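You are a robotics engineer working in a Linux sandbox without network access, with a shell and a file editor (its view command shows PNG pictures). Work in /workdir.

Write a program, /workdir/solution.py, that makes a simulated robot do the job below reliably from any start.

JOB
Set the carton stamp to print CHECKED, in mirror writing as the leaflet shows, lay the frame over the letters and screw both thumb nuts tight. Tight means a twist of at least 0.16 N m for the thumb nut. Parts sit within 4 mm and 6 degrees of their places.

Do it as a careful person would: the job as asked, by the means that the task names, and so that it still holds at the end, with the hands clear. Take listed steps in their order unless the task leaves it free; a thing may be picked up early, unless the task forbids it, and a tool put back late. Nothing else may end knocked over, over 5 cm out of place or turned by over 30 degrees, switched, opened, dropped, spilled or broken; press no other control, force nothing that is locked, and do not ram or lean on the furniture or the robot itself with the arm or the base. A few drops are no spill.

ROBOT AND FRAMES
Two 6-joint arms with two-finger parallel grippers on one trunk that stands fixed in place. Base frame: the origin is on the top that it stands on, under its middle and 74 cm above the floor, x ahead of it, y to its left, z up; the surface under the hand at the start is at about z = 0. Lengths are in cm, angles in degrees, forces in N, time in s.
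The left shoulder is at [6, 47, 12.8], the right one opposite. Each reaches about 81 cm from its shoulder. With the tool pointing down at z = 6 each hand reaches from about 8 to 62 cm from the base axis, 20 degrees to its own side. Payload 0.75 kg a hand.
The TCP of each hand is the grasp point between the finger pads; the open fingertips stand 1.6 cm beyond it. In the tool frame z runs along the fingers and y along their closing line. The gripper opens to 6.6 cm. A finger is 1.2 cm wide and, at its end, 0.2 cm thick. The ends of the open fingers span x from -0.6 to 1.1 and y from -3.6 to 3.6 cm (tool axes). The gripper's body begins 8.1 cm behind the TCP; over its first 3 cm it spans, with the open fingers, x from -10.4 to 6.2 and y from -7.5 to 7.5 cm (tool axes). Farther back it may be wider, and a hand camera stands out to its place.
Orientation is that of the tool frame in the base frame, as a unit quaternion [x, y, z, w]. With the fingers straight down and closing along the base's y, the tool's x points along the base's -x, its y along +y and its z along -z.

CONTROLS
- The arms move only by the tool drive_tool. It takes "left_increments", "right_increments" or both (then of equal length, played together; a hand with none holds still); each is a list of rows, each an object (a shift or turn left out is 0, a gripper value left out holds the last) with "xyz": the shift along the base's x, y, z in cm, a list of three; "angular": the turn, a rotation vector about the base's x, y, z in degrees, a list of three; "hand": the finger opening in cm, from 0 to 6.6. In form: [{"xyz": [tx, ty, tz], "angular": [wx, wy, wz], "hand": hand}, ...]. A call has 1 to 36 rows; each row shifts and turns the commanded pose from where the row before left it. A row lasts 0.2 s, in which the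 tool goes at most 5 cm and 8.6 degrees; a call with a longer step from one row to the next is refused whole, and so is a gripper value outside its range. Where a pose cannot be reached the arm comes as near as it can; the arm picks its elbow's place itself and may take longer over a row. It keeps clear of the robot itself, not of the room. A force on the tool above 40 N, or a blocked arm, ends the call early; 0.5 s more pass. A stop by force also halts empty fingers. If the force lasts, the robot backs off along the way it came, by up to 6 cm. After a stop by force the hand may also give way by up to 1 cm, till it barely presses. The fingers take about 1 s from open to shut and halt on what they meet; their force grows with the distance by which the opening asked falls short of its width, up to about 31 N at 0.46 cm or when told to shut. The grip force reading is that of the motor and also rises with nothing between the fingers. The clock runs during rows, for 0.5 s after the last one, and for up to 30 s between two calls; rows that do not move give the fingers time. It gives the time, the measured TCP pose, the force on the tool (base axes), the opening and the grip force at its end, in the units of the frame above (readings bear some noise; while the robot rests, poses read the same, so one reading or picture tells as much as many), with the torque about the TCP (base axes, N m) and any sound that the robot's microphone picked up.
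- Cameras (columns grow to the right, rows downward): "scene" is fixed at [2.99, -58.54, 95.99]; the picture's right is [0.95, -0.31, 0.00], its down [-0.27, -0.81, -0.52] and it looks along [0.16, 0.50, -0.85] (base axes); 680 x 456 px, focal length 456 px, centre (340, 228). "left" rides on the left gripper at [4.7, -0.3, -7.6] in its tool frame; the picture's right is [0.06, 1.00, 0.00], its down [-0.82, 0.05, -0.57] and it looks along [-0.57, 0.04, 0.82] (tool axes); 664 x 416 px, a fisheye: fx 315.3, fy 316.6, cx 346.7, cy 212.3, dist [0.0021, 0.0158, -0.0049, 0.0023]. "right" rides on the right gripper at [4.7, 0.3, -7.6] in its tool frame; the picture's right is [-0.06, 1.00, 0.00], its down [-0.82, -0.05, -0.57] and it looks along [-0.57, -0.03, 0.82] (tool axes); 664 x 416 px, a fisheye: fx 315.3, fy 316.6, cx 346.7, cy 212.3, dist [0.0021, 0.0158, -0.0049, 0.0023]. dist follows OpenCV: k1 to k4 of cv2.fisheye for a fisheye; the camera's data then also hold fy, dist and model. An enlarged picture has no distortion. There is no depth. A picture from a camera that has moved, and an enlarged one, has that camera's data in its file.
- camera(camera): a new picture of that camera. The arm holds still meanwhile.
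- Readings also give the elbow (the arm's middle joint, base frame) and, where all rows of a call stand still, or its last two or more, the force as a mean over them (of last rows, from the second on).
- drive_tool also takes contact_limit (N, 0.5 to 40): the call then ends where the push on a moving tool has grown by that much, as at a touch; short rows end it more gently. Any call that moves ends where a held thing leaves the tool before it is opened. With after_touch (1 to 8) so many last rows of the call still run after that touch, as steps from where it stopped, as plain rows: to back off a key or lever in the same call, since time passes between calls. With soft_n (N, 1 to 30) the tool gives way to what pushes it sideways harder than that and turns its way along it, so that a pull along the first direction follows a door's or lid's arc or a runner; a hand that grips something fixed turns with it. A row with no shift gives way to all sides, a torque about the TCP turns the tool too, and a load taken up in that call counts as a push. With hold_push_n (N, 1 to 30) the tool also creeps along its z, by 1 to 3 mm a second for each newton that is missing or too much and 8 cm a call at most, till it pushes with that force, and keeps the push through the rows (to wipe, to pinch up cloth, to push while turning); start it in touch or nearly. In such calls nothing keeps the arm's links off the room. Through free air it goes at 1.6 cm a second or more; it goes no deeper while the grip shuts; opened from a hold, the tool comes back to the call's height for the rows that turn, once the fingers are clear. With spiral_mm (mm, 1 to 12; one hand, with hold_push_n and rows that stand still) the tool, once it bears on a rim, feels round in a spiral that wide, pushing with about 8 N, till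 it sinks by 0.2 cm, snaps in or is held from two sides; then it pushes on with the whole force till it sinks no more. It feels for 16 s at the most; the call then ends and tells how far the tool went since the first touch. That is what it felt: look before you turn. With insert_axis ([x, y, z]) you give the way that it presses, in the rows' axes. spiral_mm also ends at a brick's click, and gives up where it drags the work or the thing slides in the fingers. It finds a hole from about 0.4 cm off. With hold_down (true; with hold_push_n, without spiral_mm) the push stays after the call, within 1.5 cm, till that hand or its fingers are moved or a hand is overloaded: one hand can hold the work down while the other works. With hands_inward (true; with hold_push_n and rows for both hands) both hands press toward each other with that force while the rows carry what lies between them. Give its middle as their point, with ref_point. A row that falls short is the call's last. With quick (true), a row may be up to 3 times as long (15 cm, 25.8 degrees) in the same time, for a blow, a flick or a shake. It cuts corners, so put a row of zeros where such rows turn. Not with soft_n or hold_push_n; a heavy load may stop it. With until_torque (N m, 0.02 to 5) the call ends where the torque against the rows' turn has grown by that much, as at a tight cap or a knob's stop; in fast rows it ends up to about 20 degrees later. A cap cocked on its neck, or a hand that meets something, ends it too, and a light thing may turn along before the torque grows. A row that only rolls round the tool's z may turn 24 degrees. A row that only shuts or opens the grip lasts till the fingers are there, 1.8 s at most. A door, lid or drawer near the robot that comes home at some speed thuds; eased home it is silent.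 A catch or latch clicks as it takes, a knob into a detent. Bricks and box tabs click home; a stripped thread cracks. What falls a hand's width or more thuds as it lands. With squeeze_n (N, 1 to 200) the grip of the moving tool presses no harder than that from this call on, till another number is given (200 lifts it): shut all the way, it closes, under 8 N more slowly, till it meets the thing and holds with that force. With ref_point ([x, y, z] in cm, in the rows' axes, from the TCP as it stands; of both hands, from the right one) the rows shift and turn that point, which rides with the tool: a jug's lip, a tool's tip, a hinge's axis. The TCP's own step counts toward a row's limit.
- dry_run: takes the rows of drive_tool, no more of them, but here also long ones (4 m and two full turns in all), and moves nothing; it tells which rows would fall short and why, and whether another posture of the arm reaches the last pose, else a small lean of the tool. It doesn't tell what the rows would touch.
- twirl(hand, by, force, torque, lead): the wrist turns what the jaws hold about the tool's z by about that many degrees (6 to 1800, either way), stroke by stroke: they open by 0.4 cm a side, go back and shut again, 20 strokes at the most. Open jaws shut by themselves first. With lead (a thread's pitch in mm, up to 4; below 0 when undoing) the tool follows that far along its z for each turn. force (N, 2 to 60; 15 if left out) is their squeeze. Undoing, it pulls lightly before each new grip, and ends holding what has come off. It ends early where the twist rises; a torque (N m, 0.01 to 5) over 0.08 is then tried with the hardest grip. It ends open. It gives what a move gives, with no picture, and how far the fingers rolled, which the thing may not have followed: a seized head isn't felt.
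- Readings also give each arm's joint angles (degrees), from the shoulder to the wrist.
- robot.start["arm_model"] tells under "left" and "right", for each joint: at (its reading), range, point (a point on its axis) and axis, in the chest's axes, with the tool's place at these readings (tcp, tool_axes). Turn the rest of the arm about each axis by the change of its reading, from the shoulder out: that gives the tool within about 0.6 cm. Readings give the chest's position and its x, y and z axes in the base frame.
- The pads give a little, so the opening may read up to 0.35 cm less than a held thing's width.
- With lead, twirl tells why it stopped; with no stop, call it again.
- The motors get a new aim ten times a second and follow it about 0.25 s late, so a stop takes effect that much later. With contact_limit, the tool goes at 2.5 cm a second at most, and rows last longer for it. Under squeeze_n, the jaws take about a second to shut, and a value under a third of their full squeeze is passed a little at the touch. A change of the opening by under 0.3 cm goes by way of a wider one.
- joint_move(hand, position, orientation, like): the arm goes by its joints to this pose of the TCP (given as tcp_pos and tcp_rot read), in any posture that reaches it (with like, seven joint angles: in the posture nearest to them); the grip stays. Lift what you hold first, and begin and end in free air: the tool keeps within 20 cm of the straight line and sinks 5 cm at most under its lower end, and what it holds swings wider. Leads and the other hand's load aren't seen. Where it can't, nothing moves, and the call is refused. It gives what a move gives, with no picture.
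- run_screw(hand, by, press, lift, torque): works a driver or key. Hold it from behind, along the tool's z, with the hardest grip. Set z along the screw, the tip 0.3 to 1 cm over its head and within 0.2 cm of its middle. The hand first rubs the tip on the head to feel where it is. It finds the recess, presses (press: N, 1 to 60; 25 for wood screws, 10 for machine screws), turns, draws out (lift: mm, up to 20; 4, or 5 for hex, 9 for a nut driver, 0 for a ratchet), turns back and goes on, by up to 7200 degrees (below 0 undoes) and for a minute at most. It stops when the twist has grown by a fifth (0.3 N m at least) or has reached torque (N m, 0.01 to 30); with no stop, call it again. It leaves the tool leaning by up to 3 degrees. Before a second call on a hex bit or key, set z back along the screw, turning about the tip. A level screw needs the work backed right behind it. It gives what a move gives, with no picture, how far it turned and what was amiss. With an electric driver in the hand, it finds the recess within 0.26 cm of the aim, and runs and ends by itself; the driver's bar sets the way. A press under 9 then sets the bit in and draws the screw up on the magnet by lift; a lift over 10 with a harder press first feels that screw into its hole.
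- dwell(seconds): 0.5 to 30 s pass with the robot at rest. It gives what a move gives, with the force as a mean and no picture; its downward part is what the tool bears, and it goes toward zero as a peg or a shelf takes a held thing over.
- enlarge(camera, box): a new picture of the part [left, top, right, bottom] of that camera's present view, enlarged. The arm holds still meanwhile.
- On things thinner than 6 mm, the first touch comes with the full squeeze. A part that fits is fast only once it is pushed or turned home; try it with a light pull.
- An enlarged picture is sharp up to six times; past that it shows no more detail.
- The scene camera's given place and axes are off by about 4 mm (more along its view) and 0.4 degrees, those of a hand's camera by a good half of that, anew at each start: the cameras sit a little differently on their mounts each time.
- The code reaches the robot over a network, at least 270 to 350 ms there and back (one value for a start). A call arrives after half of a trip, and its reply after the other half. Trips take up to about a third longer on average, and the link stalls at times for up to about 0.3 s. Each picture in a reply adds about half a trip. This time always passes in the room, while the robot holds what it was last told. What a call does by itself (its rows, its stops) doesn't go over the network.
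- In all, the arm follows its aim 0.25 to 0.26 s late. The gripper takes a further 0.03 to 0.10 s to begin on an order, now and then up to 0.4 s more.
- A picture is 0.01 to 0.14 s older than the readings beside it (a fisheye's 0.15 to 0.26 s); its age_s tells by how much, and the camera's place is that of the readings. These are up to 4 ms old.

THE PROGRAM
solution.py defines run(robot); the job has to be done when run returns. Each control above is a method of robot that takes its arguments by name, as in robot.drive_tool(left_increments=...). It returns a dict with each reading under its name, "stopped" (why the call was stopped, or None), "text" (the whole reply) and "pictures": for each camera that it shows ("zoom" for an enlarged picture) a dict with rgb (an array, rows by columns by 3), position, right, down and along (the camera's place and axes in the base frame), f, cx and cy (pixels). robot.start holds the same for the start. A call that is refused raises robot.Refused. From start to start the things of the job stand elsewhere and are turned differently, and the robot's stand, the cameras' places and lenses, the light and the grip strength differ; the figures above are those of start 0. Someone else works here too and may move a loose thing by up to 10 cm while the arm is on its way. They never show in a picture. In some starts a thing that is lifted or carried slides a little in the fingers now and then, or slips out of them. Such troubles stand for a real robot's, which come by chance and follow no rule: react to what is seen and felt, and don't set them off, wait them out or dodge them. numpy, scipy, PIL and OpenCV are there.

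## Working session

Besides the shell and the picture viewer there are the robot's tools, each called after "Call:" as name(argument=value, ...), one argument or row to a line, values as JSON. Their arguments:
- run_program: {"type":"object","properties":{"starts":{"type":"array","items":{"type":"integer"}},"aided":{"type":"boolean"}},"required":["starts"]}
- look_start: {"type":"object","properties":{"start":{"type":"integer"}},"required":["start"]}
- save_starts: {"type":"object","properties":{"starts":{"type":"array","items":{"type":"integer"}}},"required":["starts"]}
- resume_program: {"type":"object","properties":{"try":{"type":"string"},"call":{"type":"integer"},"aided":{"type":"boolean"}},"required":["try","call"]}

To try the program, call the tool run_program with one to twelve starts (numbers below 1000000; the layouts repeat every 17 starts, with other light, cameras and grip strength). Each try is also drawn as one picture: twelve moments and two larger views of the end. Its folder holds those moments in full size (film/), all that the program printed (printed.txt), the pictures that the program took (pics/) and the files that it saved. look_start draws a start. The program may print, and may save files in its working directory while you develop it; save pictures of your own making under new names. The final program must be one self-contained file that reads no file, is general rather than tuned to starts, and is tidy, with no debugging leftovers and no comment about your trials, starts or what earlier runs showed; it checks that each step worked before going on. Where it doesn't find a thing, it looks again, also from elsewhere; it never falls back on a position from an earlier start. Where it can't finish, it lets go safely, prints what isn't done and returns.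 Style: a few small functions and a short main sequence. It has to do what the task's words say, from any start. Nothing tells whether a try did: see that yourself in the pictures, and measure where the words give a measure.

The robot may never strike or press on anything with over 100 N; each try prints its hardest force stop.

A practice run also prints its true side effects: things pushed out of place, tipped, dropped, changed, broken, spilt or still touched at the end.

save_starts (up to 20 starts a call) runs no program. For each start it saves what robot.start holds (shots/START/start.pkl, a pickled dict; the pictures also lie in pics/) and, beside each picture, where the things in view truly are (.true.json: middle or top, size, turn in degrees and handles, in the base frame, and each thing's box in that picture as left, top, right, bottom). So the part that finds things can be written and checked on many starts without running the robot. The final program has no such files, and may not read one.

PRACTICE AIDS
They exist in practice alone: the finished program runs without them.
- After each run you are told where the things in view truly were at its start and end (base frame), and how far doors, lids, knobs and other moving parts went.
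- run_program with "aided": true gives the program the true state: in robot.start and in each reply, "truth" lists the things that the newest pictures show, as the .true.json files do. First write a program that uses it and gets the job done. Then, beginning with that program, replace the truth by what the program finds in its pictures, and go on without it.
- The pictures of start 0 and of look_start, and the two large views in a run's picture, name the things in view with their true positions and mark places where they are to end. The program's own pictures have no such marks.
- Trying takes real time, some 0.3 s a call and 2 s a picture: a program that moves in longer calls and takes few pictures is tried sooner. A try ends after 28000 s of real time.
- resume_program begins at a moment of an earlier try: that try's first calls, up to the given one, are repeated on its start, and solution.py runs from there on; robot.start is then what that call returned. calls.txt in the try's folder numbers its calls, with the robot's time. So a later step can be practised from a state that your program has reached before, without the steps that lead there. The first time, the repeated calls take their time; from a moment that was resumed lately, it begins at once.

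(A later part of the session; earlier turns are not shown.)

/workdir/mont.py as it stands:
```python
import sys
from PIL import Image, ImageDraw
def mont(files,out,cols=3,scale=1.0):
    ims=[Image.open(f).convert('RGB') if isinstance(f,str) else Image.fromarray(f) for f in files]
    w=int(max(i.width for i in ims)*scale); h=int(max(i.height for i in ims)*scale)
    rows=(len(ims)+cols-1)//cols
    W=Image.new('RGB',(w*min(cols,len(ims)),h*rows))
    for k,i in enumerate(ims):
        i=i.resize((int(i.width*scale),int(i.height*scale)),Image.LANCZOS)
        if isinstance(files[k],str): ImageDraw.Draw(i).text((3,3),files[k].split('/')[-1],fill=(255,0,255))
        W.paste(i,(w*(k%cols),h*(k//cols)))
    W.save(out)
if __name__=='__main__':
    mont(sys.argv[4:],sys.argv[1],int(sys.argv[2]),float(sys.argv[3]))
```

View /workdir/v/a.png

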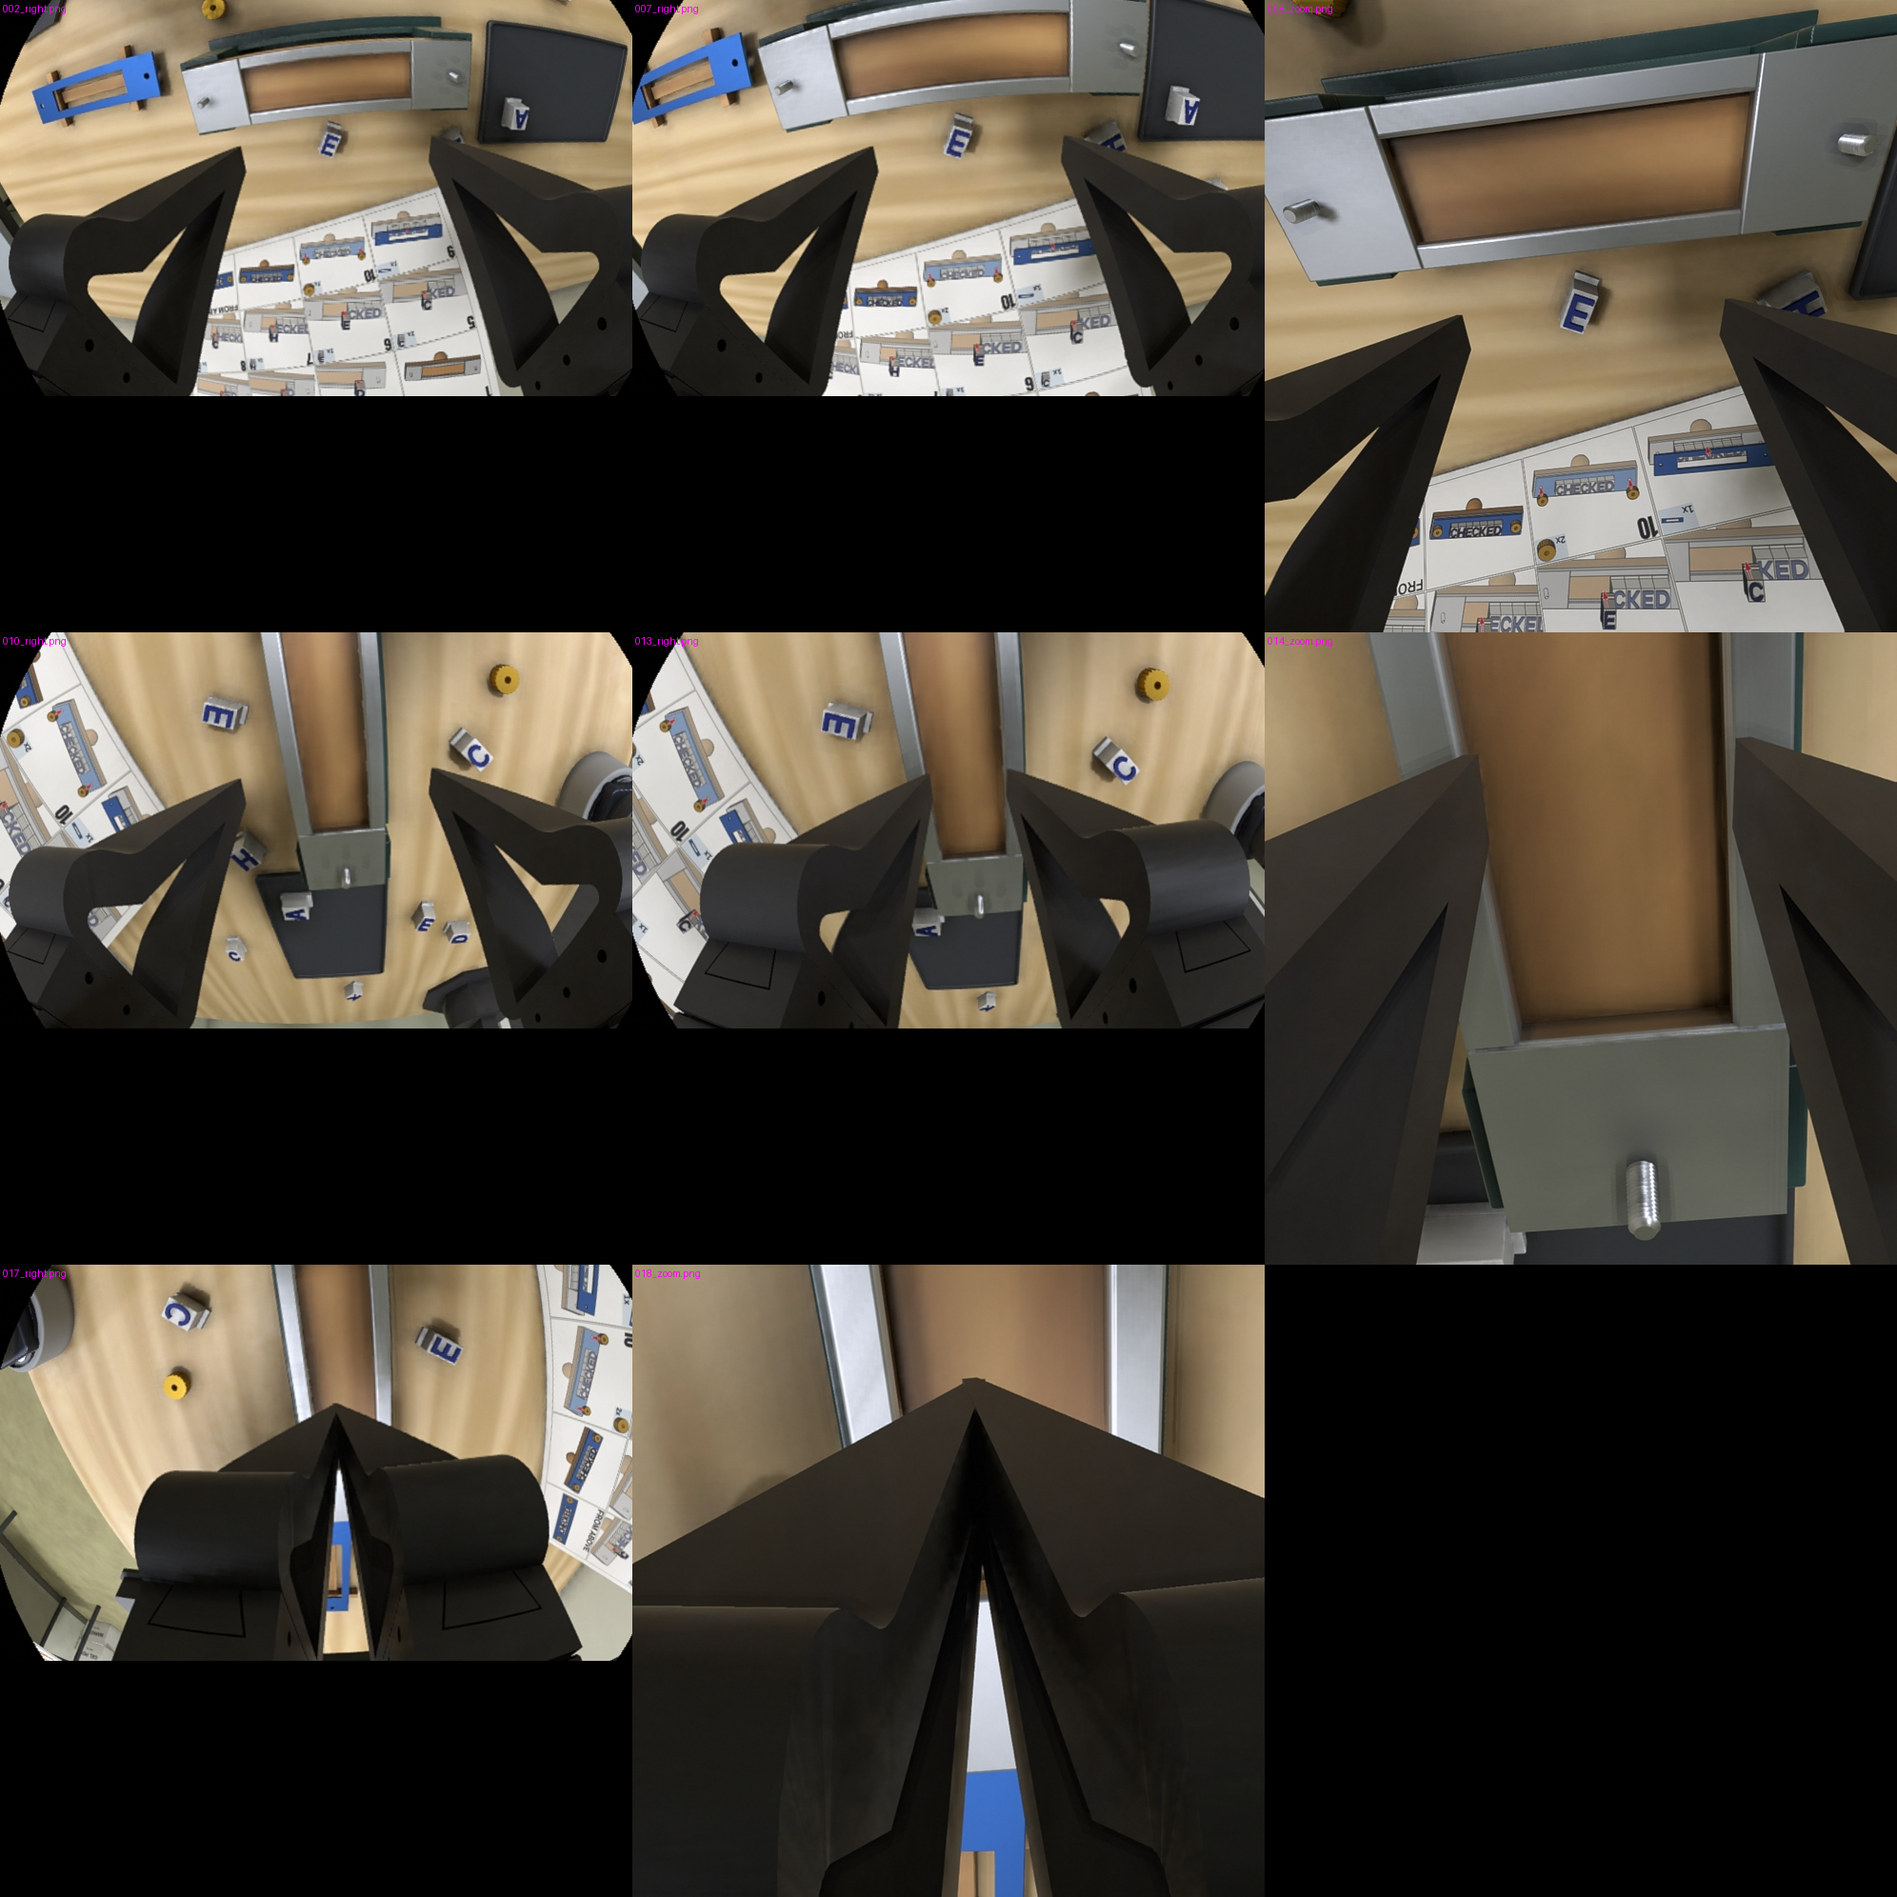

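```bash
cd /workdir; cat > exlib.py <<'EOF'
import numpy as np, pickle, time, cv2
from scipy.spatial.transform import Rotation as R
LOG=[]
def down(yaw):
    return R.from_euler('z',yaw,degrees=True)*R.from_quat([0,1,0,0])
def proj(c,P):
    P=np.atleast_2d(P)-c['position']
    x,y,z=P@c['right'],P@c['down'],P@c['along']
    if c.get('model')=='fisheye':
        r=np.hypot(x,y)+1e-12; t=np.arctan2(r,z); k=c['dist']
        td=t*(1+k[0]*t**2+k[1]*t**4+k[2]*t**6+k[3]*t**8)
        return np.stack([c['f']*td*x/r+c['cx'],c['fy']*td*y/r+c['cy']],-1)
    return np.stack([c['f']*x/z+c['cx'],c['f']*y/z+c['cy']],-1)
class Ex:
    def __init__(s,robot):
        s.r=robot; s.last=robot.start
        s.cmd={h:(np.array(robot.start[h+'_tcp_pos']),R.from_quat(robot.start[h+'_tcp_rot'])) for h in ('left','right')}
        s.cam={}
    def go(s,h,p,rot,hand=None,step=4,hold=0,**kw):
        p0,r0=s.cmd[h]; d=np.array(p)-p0; w=(rot*r0.inv()).as_rotvec(degrees=True)
        n=int(max(1,np.ceil(np.linalg.norm(d)/step),np.ceil(np.linalg.norm(w)/8)))
        rows=[{'xyz':list(d/n),'angular':list(w/n)} for i in range(n)]+[{} for i in range(hold)]
        if hand is not None: rows[0]['hand']=hand
        r=s.r.drive_tool(**{h+'_increments':rows},**kw)
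        s.cmd[h]=(np.array(p,float),rot); s.last=r
        LOG.append(('go',h,np.array(p,float),rot.as_quat(),r))
        if r['stopped']: print('STOP',r['stopped'])
        return r
    def pic(s,c,tag=''):
        r=s.r.camera(camera=c); LOG.append(('pic',c,tag,r,s.last)); s.cam[c]=r['pictures'][c]; return r['pictures'][c]
    def zoom(s,c,box,tag=''):
        r=s.r.enlarge(camera=c,box=[int(b) for b in box]); LOG.append(('zoom',c,tag,r,s.last)); return r['pictures']['zoom']
    def save(s):
        pickle.dump((s.r.start,LOG),open('log.pkl','wb'))
EOF
cat > ex1.py <<'EOF'
def run(robot):
    e=Ex(robot); T=robot.start['truth']
    def blob(p,guess):
        rgb=p['rgb'].astype(int)
        m=((rgb[...,2]-np.maximum(rgb[...,0],rgb[...,1]))>25).astype(np.uint8)
        n,l,st,c=cv2.connectedComponentsWithStats(m)
        ok=[i for i in range(1,n) if st[i,4]>80]
        if not ok: return guess
        return c[min(ok,key=lambda i:np.linalg.norm(c[i]-guess))]
    done=set()
    for t in T:
        if not t['name'].startswith('letter') or t['name'] in done: continue
        c=np.array(t['centre']); 
        if c[0]>42 or c[0]<14: continue
        h='left' if c[1]>2 else 'right'
        if t['name'][7]=='e' and h=='right': continue
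        done.add(t['name'])
        for k,(yaw,dx,z) in enumerate([(0,4.0,6.5),(0,-1,6.5),(90 if h=='right' else -90,-1,6.5)]):
            a=np.radians(yaw); p=c+dx*np.array([np.cos(a),np.sin(a),0]); p[2]=z+1
            if k==0: e.go(h,[*e.cmd[h][0][:2],22],e.cmd[h][1]); e.go(h,[p[0],p[1],22],down(yaw))
            if k==2 and t['name'][7] in 'ch': continue
            e.go(h,p,down(yaw))
            pc=e.pic(h,t['name']); u=blob(pc,proj(pc,c+[0,0,1.3])[0])
            e.zoom(h,[u[0]-62,max(0,u[1]-62),u[0]+62,max(0,u[1]-62)+124],t['name'])
    e.go('left',[*e.cmd['left'][0][:2],22],e.cmd['left'][1]); e.go('left',[30,35,25],down(0))
    h='right'
    e.go(h,[*e.cmd[h][0][:2],22],e.cmd[h][1])
    for p,yaw,box in [([33,-10,22],0,[150,0,540,200]),([30,-10,20],0,[150,0,540,200]),([31,-1,17],0,[220,0,470,200]),([28,-1,14],0,[220,0,470,200]),([31,-19,17],0,[220,0,470,200]),([30,-5,14],90,[220,50,470,300]),([30,-15,14],-90,[220,50,470,300]),([29,-40,16],-4,[150,0,540,200]),([26,-40,12],-4,[100,0,590,200]),([27,-31,8],-4,[220,0,470,200]),([23,-20.6,14],0,None),([22,-20.6,6],90,[270,50,410,200])]:
        if p[2]<10 and p[1]>-25: e.go(h,[p[0],p[1]-2,15],down(yaw)); p=[p[0]-2,p[1],p[2]]
        e.go(h,p,down(yaw)); e.pic(h,'s')
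        if box: e.zoom(h,box,'s')
    e.go(h,[22,-20,20],down(0))
    e.save()
EOF
cat exlib.py ex1.py > solution.py
```

```text
(no output)
```

Call:
run_program(
  starts=[10],
  aided=true,
)

```text
start 10: the program ran to its end; ended at 123 s after 100 calls; force stops 0; side effects: none; picture: runs/004_start10/film.png
truly, at the start (base frame, cm): letter d block middle [15.1, 21.1, 1.3], turned 79.0 degrees; letter e block middle [38.5, -10.6, 1.3], turned -116.0 degrees; letter k block middle [30.9, 36.6, 1.3], turned 144.0 degrees; letter c block middle [47.4, 21.3, 1.3], turned 5.0 degrees; letter e block middle [20.8, 16.5, 1.3], turned -19.0 degrees; letter h block middle [40.0, 3.5, 1.3], turned 29.0 degrees; letter c block middle [17.9, -5.3, 1.3], turned 48.0 degrees; type frame middle [26.6, -39.8, 1.6], turned -94.0 degrees; thumb nut middle [15.0, -11.7, 0.6], turned 25.0 degrees; thumb nut middle [22.2, -20.6, 0.6], turned 88.0 degrees; frame rest middle [26.6, -39.8, 0.7], turned -94.0 degrees; type tray middle [33.0, 19.5, 0.5], turned -90.0 degrees; letter a block middle [36.3, 11.7, 1.7], turned -92.0 degrees; carton stamp middle [30.0, -10.0, 5.8], turned -90.0 degrees
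truly, at the end (base frame, cm): letter d block middle [15.1, 21.1, 1.3], turned 79.0 degrees; letter e block middle [38.5, -10.6, 1.3], turned -116.0 degrees; letter k block middle [30.9, 36.6, 1.3], turned 144.0 degrees; letter c block middle [47.4, 21.3, 1.3], turned 5.0 degrees; letter e block middle [20.8, 16.5, 1.3], turned -19.0 degrees; letter h block middle [40.0, 3.5, 1.3], turned 29.0 degrees; letter c block middle [17.9, -5.3, 1.3], turned 48.0 degrees; type frame middle [26.6, -39.8, 1.6], turned -94.0 degrees; thumb nut middle [15.0, -11.7, 0.6], turned 25.0 degrees; thumb nut middle [22.2, -20.6, 0.6], turned 88.0 degrees; carton stamp middle [30.0, -10.0, 5.8], turned -90.0 degrees; frame rest middle [26.6, -39.8, 0.7], turned -94.0 degrees; type tray middle [33.0, 19.5, 0.5], turned -90.0 degrees; letter a block middle [36.3, 11.7, 1.7], turned -92.0 degrees; stamp leaflet middle [61.2, -14.8, 13.3], turned -75.0 degrees
```

```bash
cd /workdir; python3 -c "
import pickle
from mont import mont
s,L=pickle.load(open('runs/004_start10/log.pkl','rb'))
Z=[(i,l) for i,l in enumerate(L) if l[0]=='zoom']
print([(i,l[1],l[2],l[3]['pictures']['zoom']['rgb'].shape[:2],l[3]['pictures']['zoom']['f']) for i,l in Z])
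mont([l[3]['pictures']['zoom']['rgb'] for i,l in Z if l[2]!='s'],'v/a.png',5,0.5)
mont([l[3]['pictures']['zoom']['rgb'] for i,l in Z if l[2]=='s'],'v/b.png',4,0.62)
"
```

```text
[(4, 'left', 'letter d block', (664, 664), 1268.1), (7, 'left', 'letter d block', (664, 664), 1608.5), (10, 'left', 'letter d block', (664, 664), 1566.1), (15, 'left', 'letter k block', (664, 664), 1246.8), (18, 'left', 'letter k block', (664, 664), 1591.2), (21, 'left', 'letter k block', (664, 664), 1543.3), (26, 'left', 'letter e block', (664, 664), 1272.5), (29, 'left', 'letter e block', (664, 664), 1615.5), (32, 'left', 'letter e block', (664, 664), 1572.7), (37, 'left', 'letter h block', (664, 664), 1529.0), (40, 'left', 'letter h block', (664, 664), 1562.8), (45, 'right', 'letter c block', (664, 664), 1269.2), (48, 'right', 'letter c block', (664, 664), 1608.5), (53, 'left', 'letter a block', (664, 664), 1549.7), (56, 'left', 'letter a block', (664, 664), 1577.7), (59, 'left', 'letter a block', (664, 664), 870.7), (65, 'right', 's', (664, 664), 386.4), (68, 'right', 's', (664, 664), 386.4), (71, 'right', 's', (664, 664), 667.0), (74, 'right', 's', (664, 664), 667.0), (77, 'right', 's', (664, 664), 667.0), (80, 'right', 's', (664, 664), 720.1), (83, 'right', 's', (664, 664), 720.1), (86, 'right', 's', (664, 664), 386.4), (89, 'right', 's', (664, 664), 275.2), (92, 'right', 's', (664, 664), 667.0), (98, 'right', 's', (664, 664), 1240.6)]
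```

View /workdir/v/a.png

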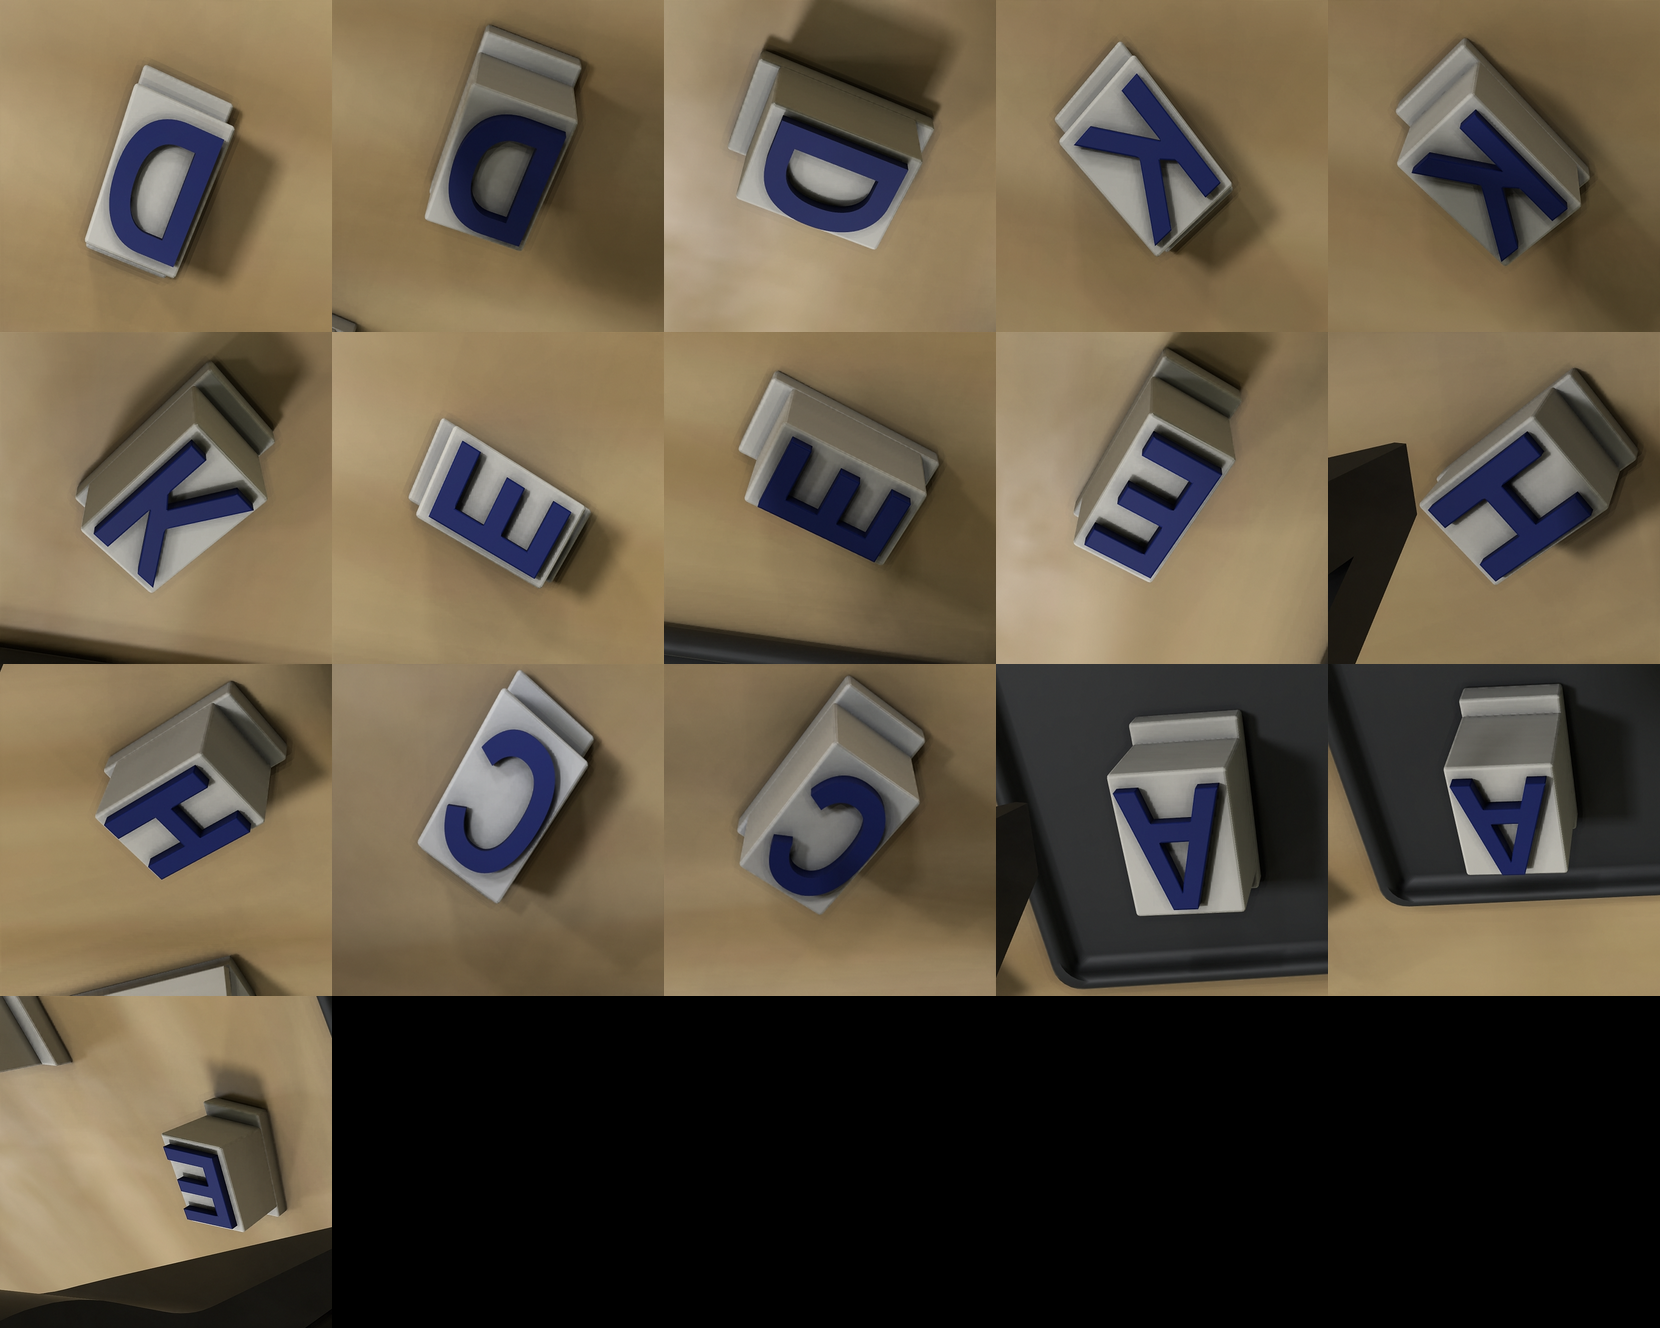

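View /workdir/v/b.png

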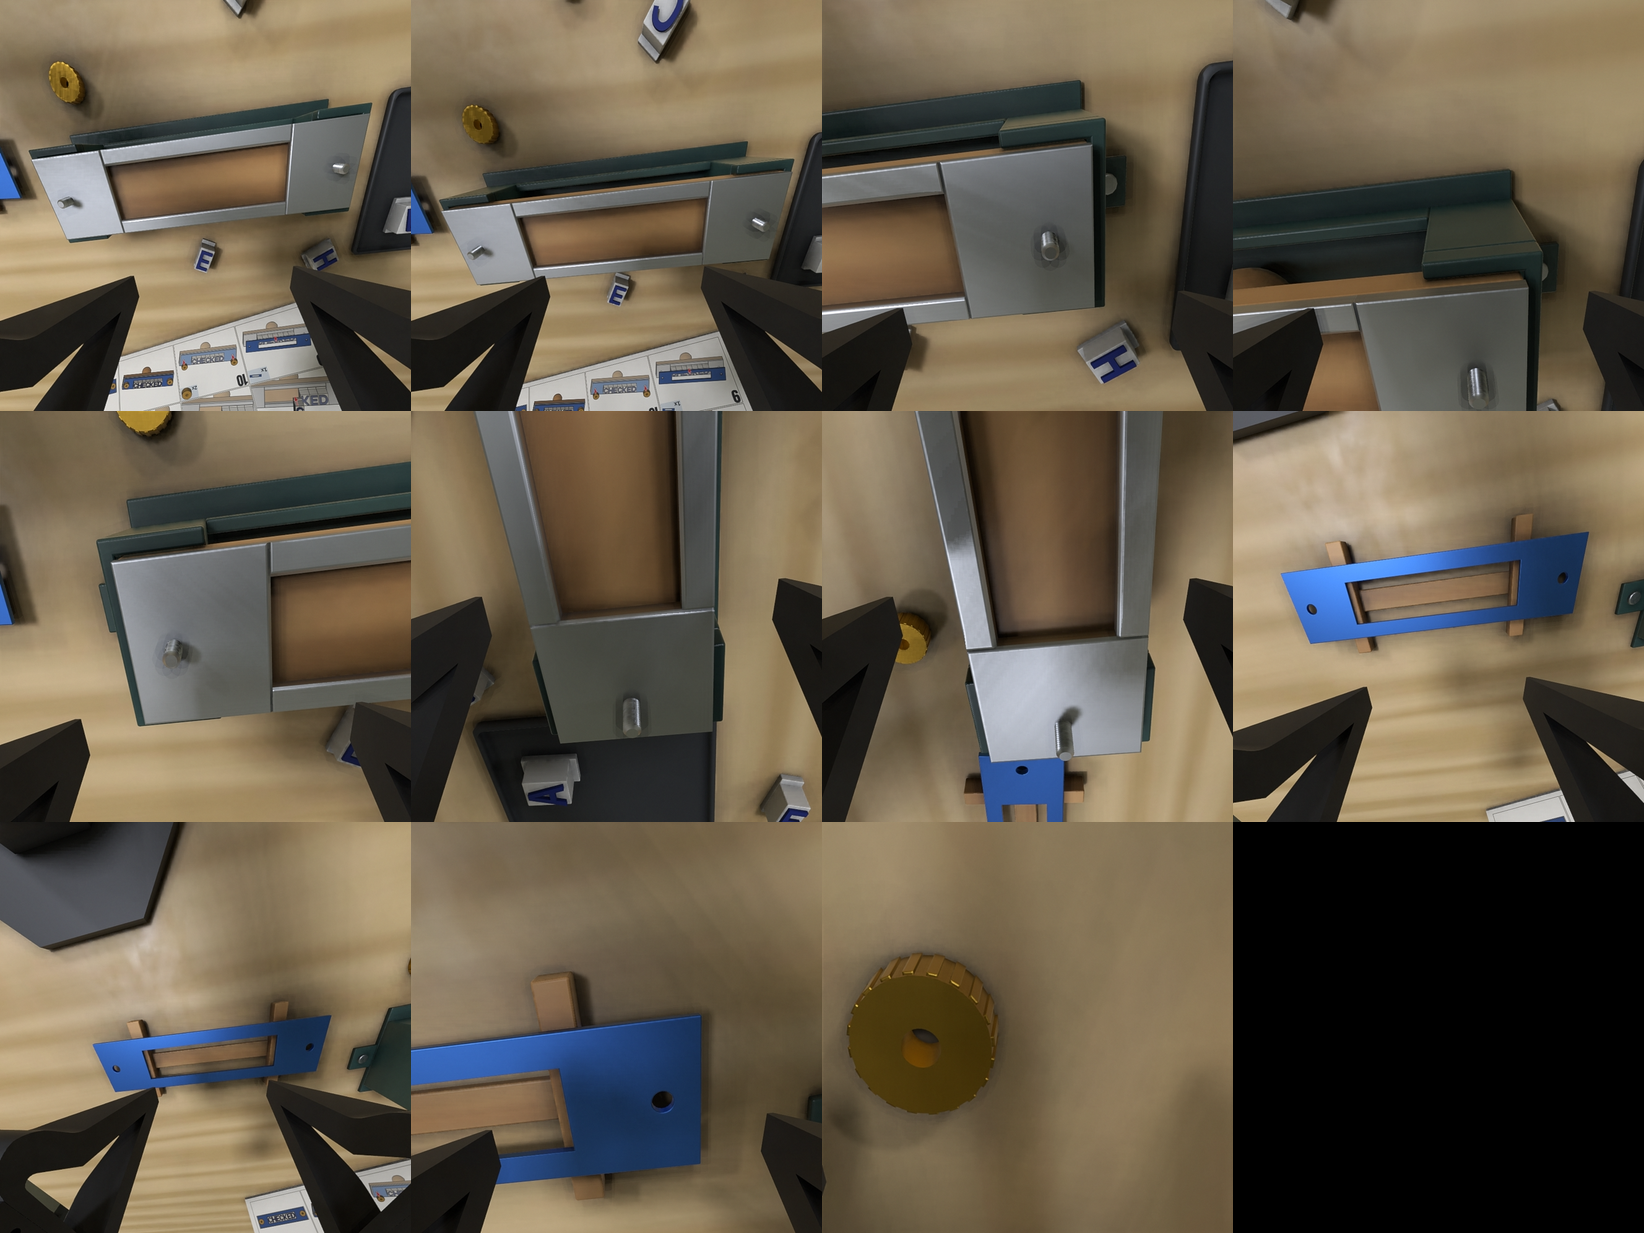

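```bash
cd /workdir; cat > geo.py <<'EOF'
import numpy as np, cv2, pickle
from scipy.spatial.transform import Rotation as R
from scipy.optimize import least_squares
from scipy.ndimage import map_coordinates
from mont import mont
def camR(c): 
    M=np.stack([c['right'],c['down'],c['along']],1); u,s,v=np.linalg.svd(M); return u@v
def pc(c,P):
    x,y,z=P.T
    if c.get('model')=='fisheye':
        r=np.hypot(x,y)+1e-12; t=np.arctan2(r,z); k=c['dist']
        td=t*(1+k[0]*t**2+k[1]*t**4+k[2]*t**6+k[3]*t**8)
        return np.stack([c['f']*td*x/r+c['cx'],c['fy']*td*y/r+c['cy']],-1)
    return np.stack([c['f']*x/z+c['cx'],c['f']*y/z+c['cy']],-1)
def tf(x,P): return P@R.from_rotvec(x[:3]).as_matrix().T+x[3:6]
def nominal(c,pos,yaw):
    Rc=camR(c); Ro=R.from_euler('z',yaw,degrees=True).as_matrix()
    return np.r_[R.from_matrix(Rc.T@Ro).as_rotvec(),Rc.T@(np.array(pos)-c['position'])]
def pnp(c,x0,P,U):
    return least_squares(lambda x:(pc(c,tf(x,np.array(P,float)))-np.array(U)).ravel(),x0).x
def search(img,u,n,rng,sig=1.0):
    s=np.arange(-rng,rng+.01,.5)
    pts=u[:,None]+s[None,:,None]*n[:,None]
    t=np.stack([-n[:,1],n[:,0]],1)[:,None]
    prof=0
    for o in (-2,0,2):
        q=pts+o*t
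        prof=prof+np.stack([map_coordinates(img[...,k],[q[...,1]-.5,q[...,0]-.5],order=1,mode='nearest') for k in range(3)],-1)
    g=np.linalg.norm(prof[:,2:]-prof[:,:-2],axis=-1)/3; s=s[1:-1]
    i=np.clip((g*np.exp(-.5*(s/rng/.8)**2)).argmax(1),1,len(s)-2); k=np.arange(len(u))
    a,b,c=g[k,i-1],g[k,i],g[k,i+1]
    d=s[i]+.5*np.clip(.5*(a-c)/np.minimum(a-2*b+c,-1e-9),-1,1)
    return d,b
def samples(segs,N):
    A=np.array([s[0] for s in segs],float);B=np.array([s[1] for s in segs],float)
    P=np.concatenate([a+(b-a)*((np.arange(n)+.5)/n*.9+.05)[:,None] for a,b,n in zip(A,B,N)])
    D=np.concatenate([np.tile((b-a)/np.linalg.norm(b-a),(n,1)) for a,b,n in zip(A,B,N)])
    return P,D
def draw(c,x,segs,col=(255,0,0),img=None):
    img=c['rgb'].copy() if img is None else img
    for a,b in [s[:2] for s in segs]:
        P=tf(x,np.linspace(a,b,12)); P=P[P[:,2]>.5]
        if len(P)>1: cv2.polylines(img,[np.int32((pc(c,P)-.5)*16)],False,col,1,cv2.LINE_AA,4)
    return img
def bundle(cams,xs,model,par,free,ranges,step=.25,dark=0):
    xs=[x.copy() for x in xs]; par=dict(par)
    imgs=[cv2.GaussianBlur(c['rgb'].astype(np.float32),(0,0),1.0) for c in cams]
    for it,rng in enumerate(ranges):
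        obs=[]
        for c,x,img in zip(cams,xs,imgs):
            eye=R.from_rotvec(x[:3]).inv().apply(-x[3:])
            segs=model(par,eye,c); N=[max(1,int(np.linalg.norm(np.subtract(s[0],s[1]))/step)) for s in segs]
            P,D=samples(segs,N); Pc=tf(x,P); u=pc(c,Pc); t=pc(c,tf(x,P+.01*D))-u; t/=np.linalg.norm(t,axis=1)[:,None]
            n=np.stack([-t[:,1],t[:,0]],1); d,g=search(img,u,n,rng)
            h,w=img.shape[:2]; ok=(Pc[:,2]>1)&(u[:,0]>5)&(u[:,0]<w-5)&(u[:,1]>5)&(u[:,1]<h-5)&(g>4)
            if dark:
                m=cv2.dilate(cv2.morphologyEx((img.max(-1)<dark).astype(np.uint8),cv2.MORPH_OPEN,np.ones((25,25))),np.ones((13,13)))
                ok&=m[np.clip(u[:,1].astype(int),0,h-1),np.clip(u[:,0].astype(int),0,w-1)]==0
            obs.append((eye,N,ok,n,u+d[:,None]*n))
        fr=free if it>=1 else []
        def res(v):
            p=dict(par); p.update(zip(fr,v)); out=[]
            for k,(c,(eye,N,ok,n,q)) in enumerate(zip(cams,obs)):
                P,_=samples(model(p,eye,c),N)
                out.append((((pc(c,tf(v[len(fr)+6*k:][:6],P))-q)*n).sum(1))[ok])
            return np.concatenate(out)
        r=least_squares(res,np.r_[[par[k] for k in fr],np.concatenate(xs)],loss='cauchy',f_scale=max(.7,rng/5),x_scale='jac',max_nfev=25)
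        par.update(zip(fr,r.x)); xs=list(r.x[len(fr):].reshape(-1,6))
    print({k:round(float(par[k]),3) for k in free},'med',np.median(abs(r.fun)).round(2))
    return xs,par
EOF
cat > g1.py <<'EOF'
from geo import *
s,L=pickle.load(open('runs/004_start10/log.pkl','rb'))
Z=lambda i:L[i][3]['pictures']['zoom']
def model(p,eye,c):
    a,b,w,z,zr,zf,sx,r=11.5,p['b'],p['w'],p['z'],p['z']+p['dr'],p['z']-p['depth'],p['sx'],p['r']; l=p['l']; S=[]
    for i in (-1,1):
        S+=[((i*a,-b,z),(i*a,b,z)),((i*l,-w,z),(i*l,w,z))]
        for j in (-1,1):
            S+=[((i*l,j*b,z),(i*a,j*b,z)),((i*l,j*b,z),(i*l,j*w,z))]
            d=np.array([i*sx,0])-eye[:2]; d=np.array([-d[1],d[0]])/np.linalg.norm(d)*r*j
            S+=[((i*sx+d[0],d[1],z+.1),(i*sx+d[0],d[1],10.4))]
        S+=[((-l,i*p['br'],zr),(l,i*p['br'],zr)),((-l,i*w,zr),(l,i*w,zr))]
        if i*eye[0]<l-3: S+=[((i*l,-w+.5,zf),(i*l,w-.5,zf))]
        if i*eye[1]<w-3: S+=[((-l+.5,i*w,zf),(l-.5,i*w,zf))]
    return S
par=dict(b=2.8,br=2.8,w=1.87,z=9.0,dr=0,depth=.5,sx=9.5,r=.3,l=6.5)
c=Z(65); x0=nominal(c,[30,-10,0],-90)
x=pnp(c,x0,[(11.5,-2.8,9),(-11.5,-2.8,9),(-11.5,2.8,9),(11.5,2.8,9)],np.array([(33,158),(365,113),(349,209),(70,241)])/.62)
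def corr(x0,x,y0):
    Rm=R.from_rotvec(x[:3])*R.from_rotvec(x0[:3]).inv(); t=x[3:]-Rm.apply(x0[3:])
    return np.r_[(Rm*R.from_rotvec(y0[:3])).as_rotvec(),Rm.apply(y0[3:])+t]
ids=[65,68,71,74,77,80,83]; cams=[Z(i) for i in ids]
xs=[corr(x0,x,nominal(c,[30,-10,0],-90)) for c in cams]
xs[5]=pnp(cams[5],xs[5],[(-11.5,2.8,9),(-11.5,-2.8,9),(-6.5,-2.8,9),(-6.5,2.8,9)],(np.array([(558,743),(713,732),(714,610),(531,626)])-[411,411])/.62)
xs[6]=pnp(cams[6],xs[6],[(11.5,-2.8,9),(11.5,2.8,9),(6.5,2.8,9),(6.5,-2.8,9)],(np.array([(986,762),(1141,751),(1147,636),(968,653)])-[822,411])/.62)
xs[2]=pnp(cams[2],xs[2],[(-11.5,2.8,9),(-11.5,-2.8,9),(-6.5,-2.8,9),(-6.5,2.8,9)],(np.array([(1095,307),(1092,144),(939,163),(971,318)])-[822,0])/.62)
xs[4]=pnp(cams[4],xs[4],[(11.5,2.8,9),(11.5,-2.8,9),(6.5,-2.8,9),(6.5,2.8,9)],(np.array([(146,725),(113,562),(269,543),(273,712)])-[0,411])/.62)
ids.pop(3);cams.pop(3);xs.pop(3)
xs,par=bundle(cams,xs,model,par,['b','br','w','dr','depth','sx','r','l'],[10,8,5,4,3,3],dark=60)
for c,x in zip(cams,xs):
    Rc=camR(c); Rs=R.from_euler('z',-90,degrees=True); Rt=Rs*R.from_rotvec(x[:3]).inv(); pt=np.array([30,-10,0])-Rt.apply(x[3:])
    print((Rt*R.from_matrix(Rc).inv()).as_rotvec(degrees=True).round(2),(pt-c['position']).round(2))
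mont([draw(c,x,model(par,R.from_rotvec(x[:3]).inv().apply(-x[3:]),c)) for c,x in zip(cams,xs)][2:],'v/a.png',2,1)
pickle.dump((cams,xs,par),open('stampfit.pkl','wb'))
EOF
python3 g1.py
```

```text
Traceback (most recent call last):
  File "/workdir/g1.py", line 29, in <module>
    xs,par=bundle(cams,xs,model,par,['b','br','w','dr','depth','sx','r','l'],[10,8,5,4,3,3],dark=60)
           ~~~~~~^^^^^^^^^^^^^^^^^^^^^^^^^^^^^^^^^^^^^^^^^^^^^^^^^^^^^^^^^^^^^^^^^^^^^^^^^^^^^^^^^^^
  File "/workdir/geo.py", line 67, in bundle
    r=least_squares(res,np.r_[[par[k] for k in fr],np.concatenate(xs)],loss='cauchy',f_scale=max(.7,rng/5),x_scale='jac',max_nfev=25)
  File "/workdir/geo.py", line 65, in res
    out.append((((pc(c,tf(v[len(fr)+6*k:][:6],P))-q)*n).sum(1))[ok])
                  ~~~~~~~~~~~~~~~~~~~~~~~~~~~~~~~^~
ValueError: operands could not be broadcast together with shapes (412,2) (460,2) 
```

View /workdir/v/a.png

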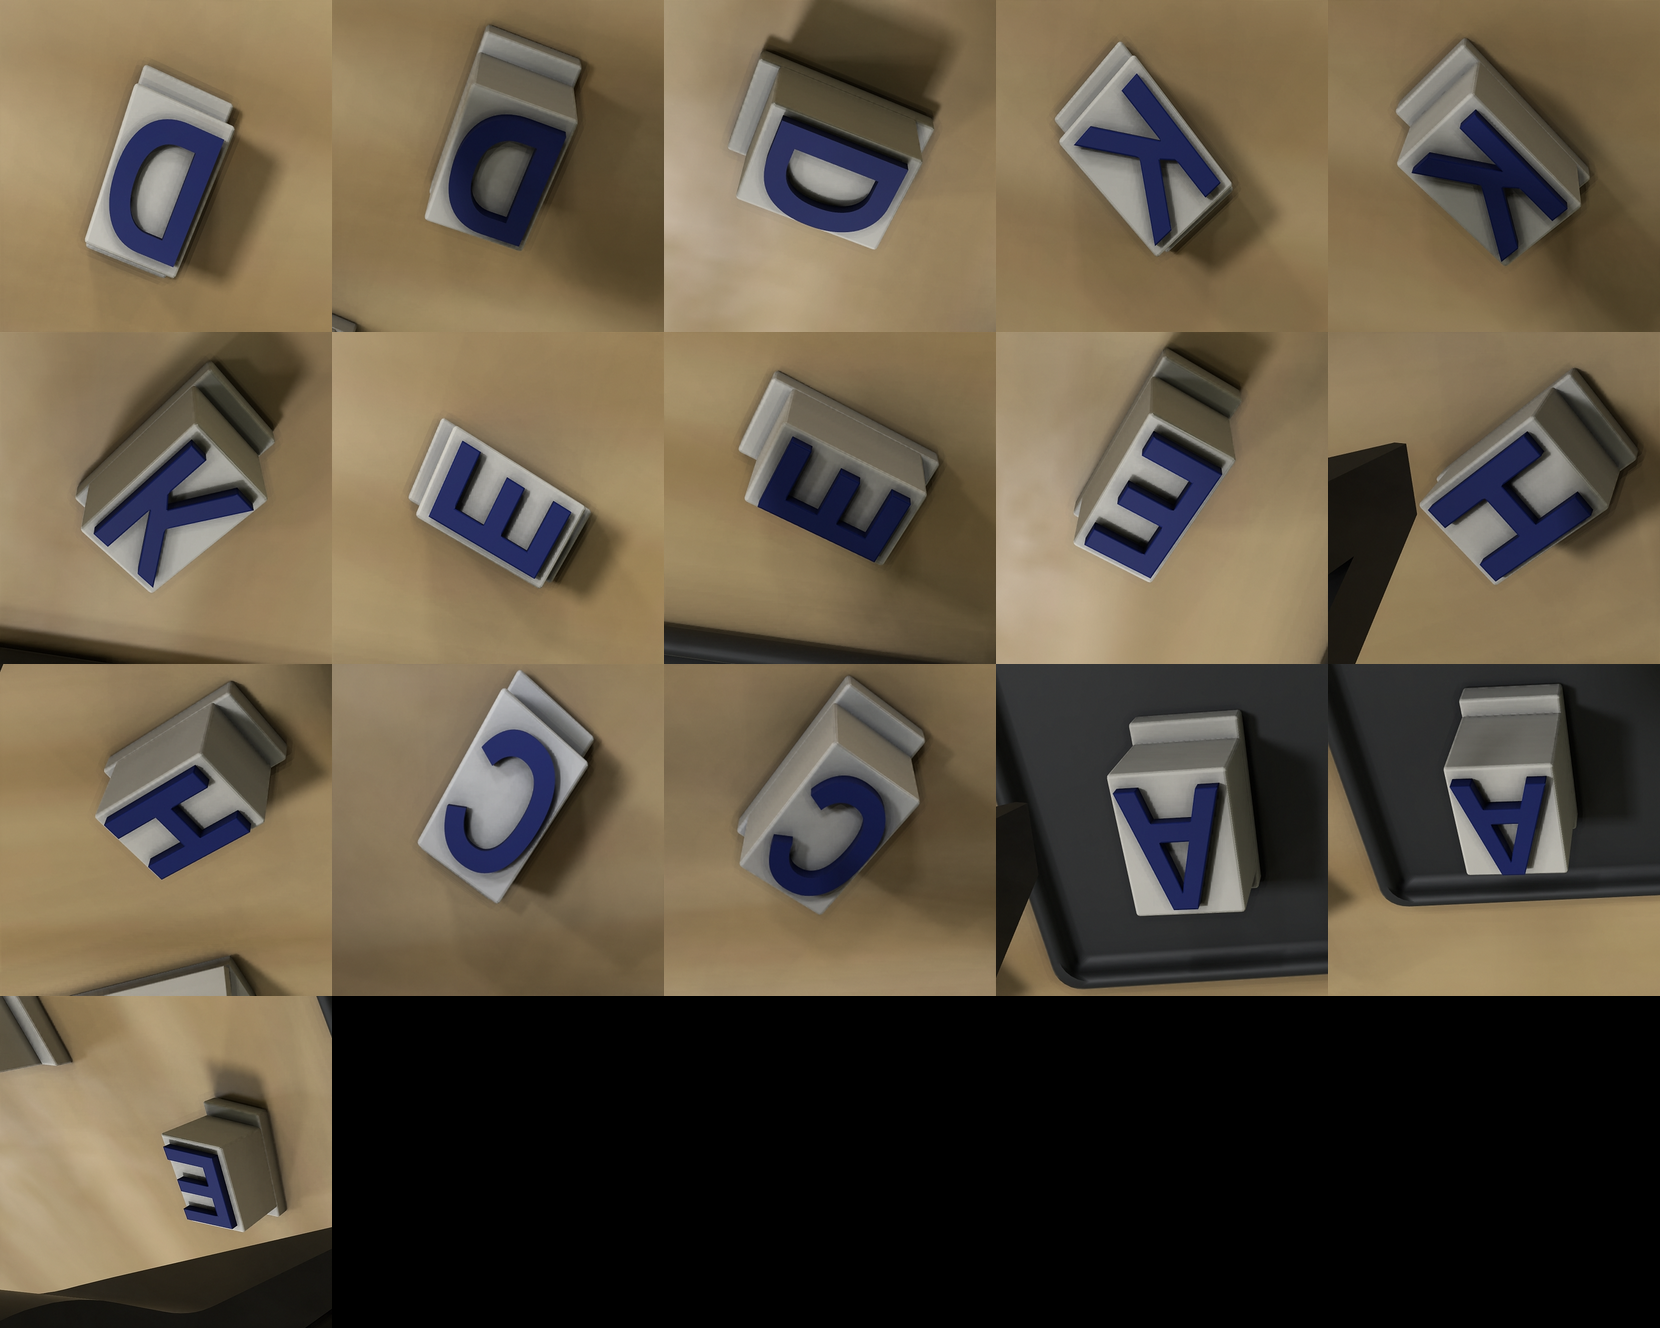

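```bash
cd /workdir; sed -i 's/if i\*eye\[0\]<l-3/if i*eye[0]<3.5/; s/if i\*eye\[1\]<w-3/if i*eye[1]<-1/' g1.py; python3 g1.py
```

```text
{'b': 2.796, 'br': 2.79, 'w': 1.862, 'dr': -0.015, 'depth': -0.005, 'sx': 9.62, 'r': 0.254, 'l': 6.593} med 0.28
[ 0.35 -2.   -2.66] [-0.79  0.63 -0.12]
[ 0.33 -1.29 -2.76] [-0.51  0.64 -0.08]
[ 1.26  0.41 -2.63] [-0.13  0.26  0.05]
[ 3.26 -1.7  -2.39] [-0.52 -0.37 -0.24]
[ 1.41 -1.24 -2.75] [-0.42  0.16 -0.13]
[ 0.22 -1.56 -2.43] [-0.45  0.65  0.03]
```

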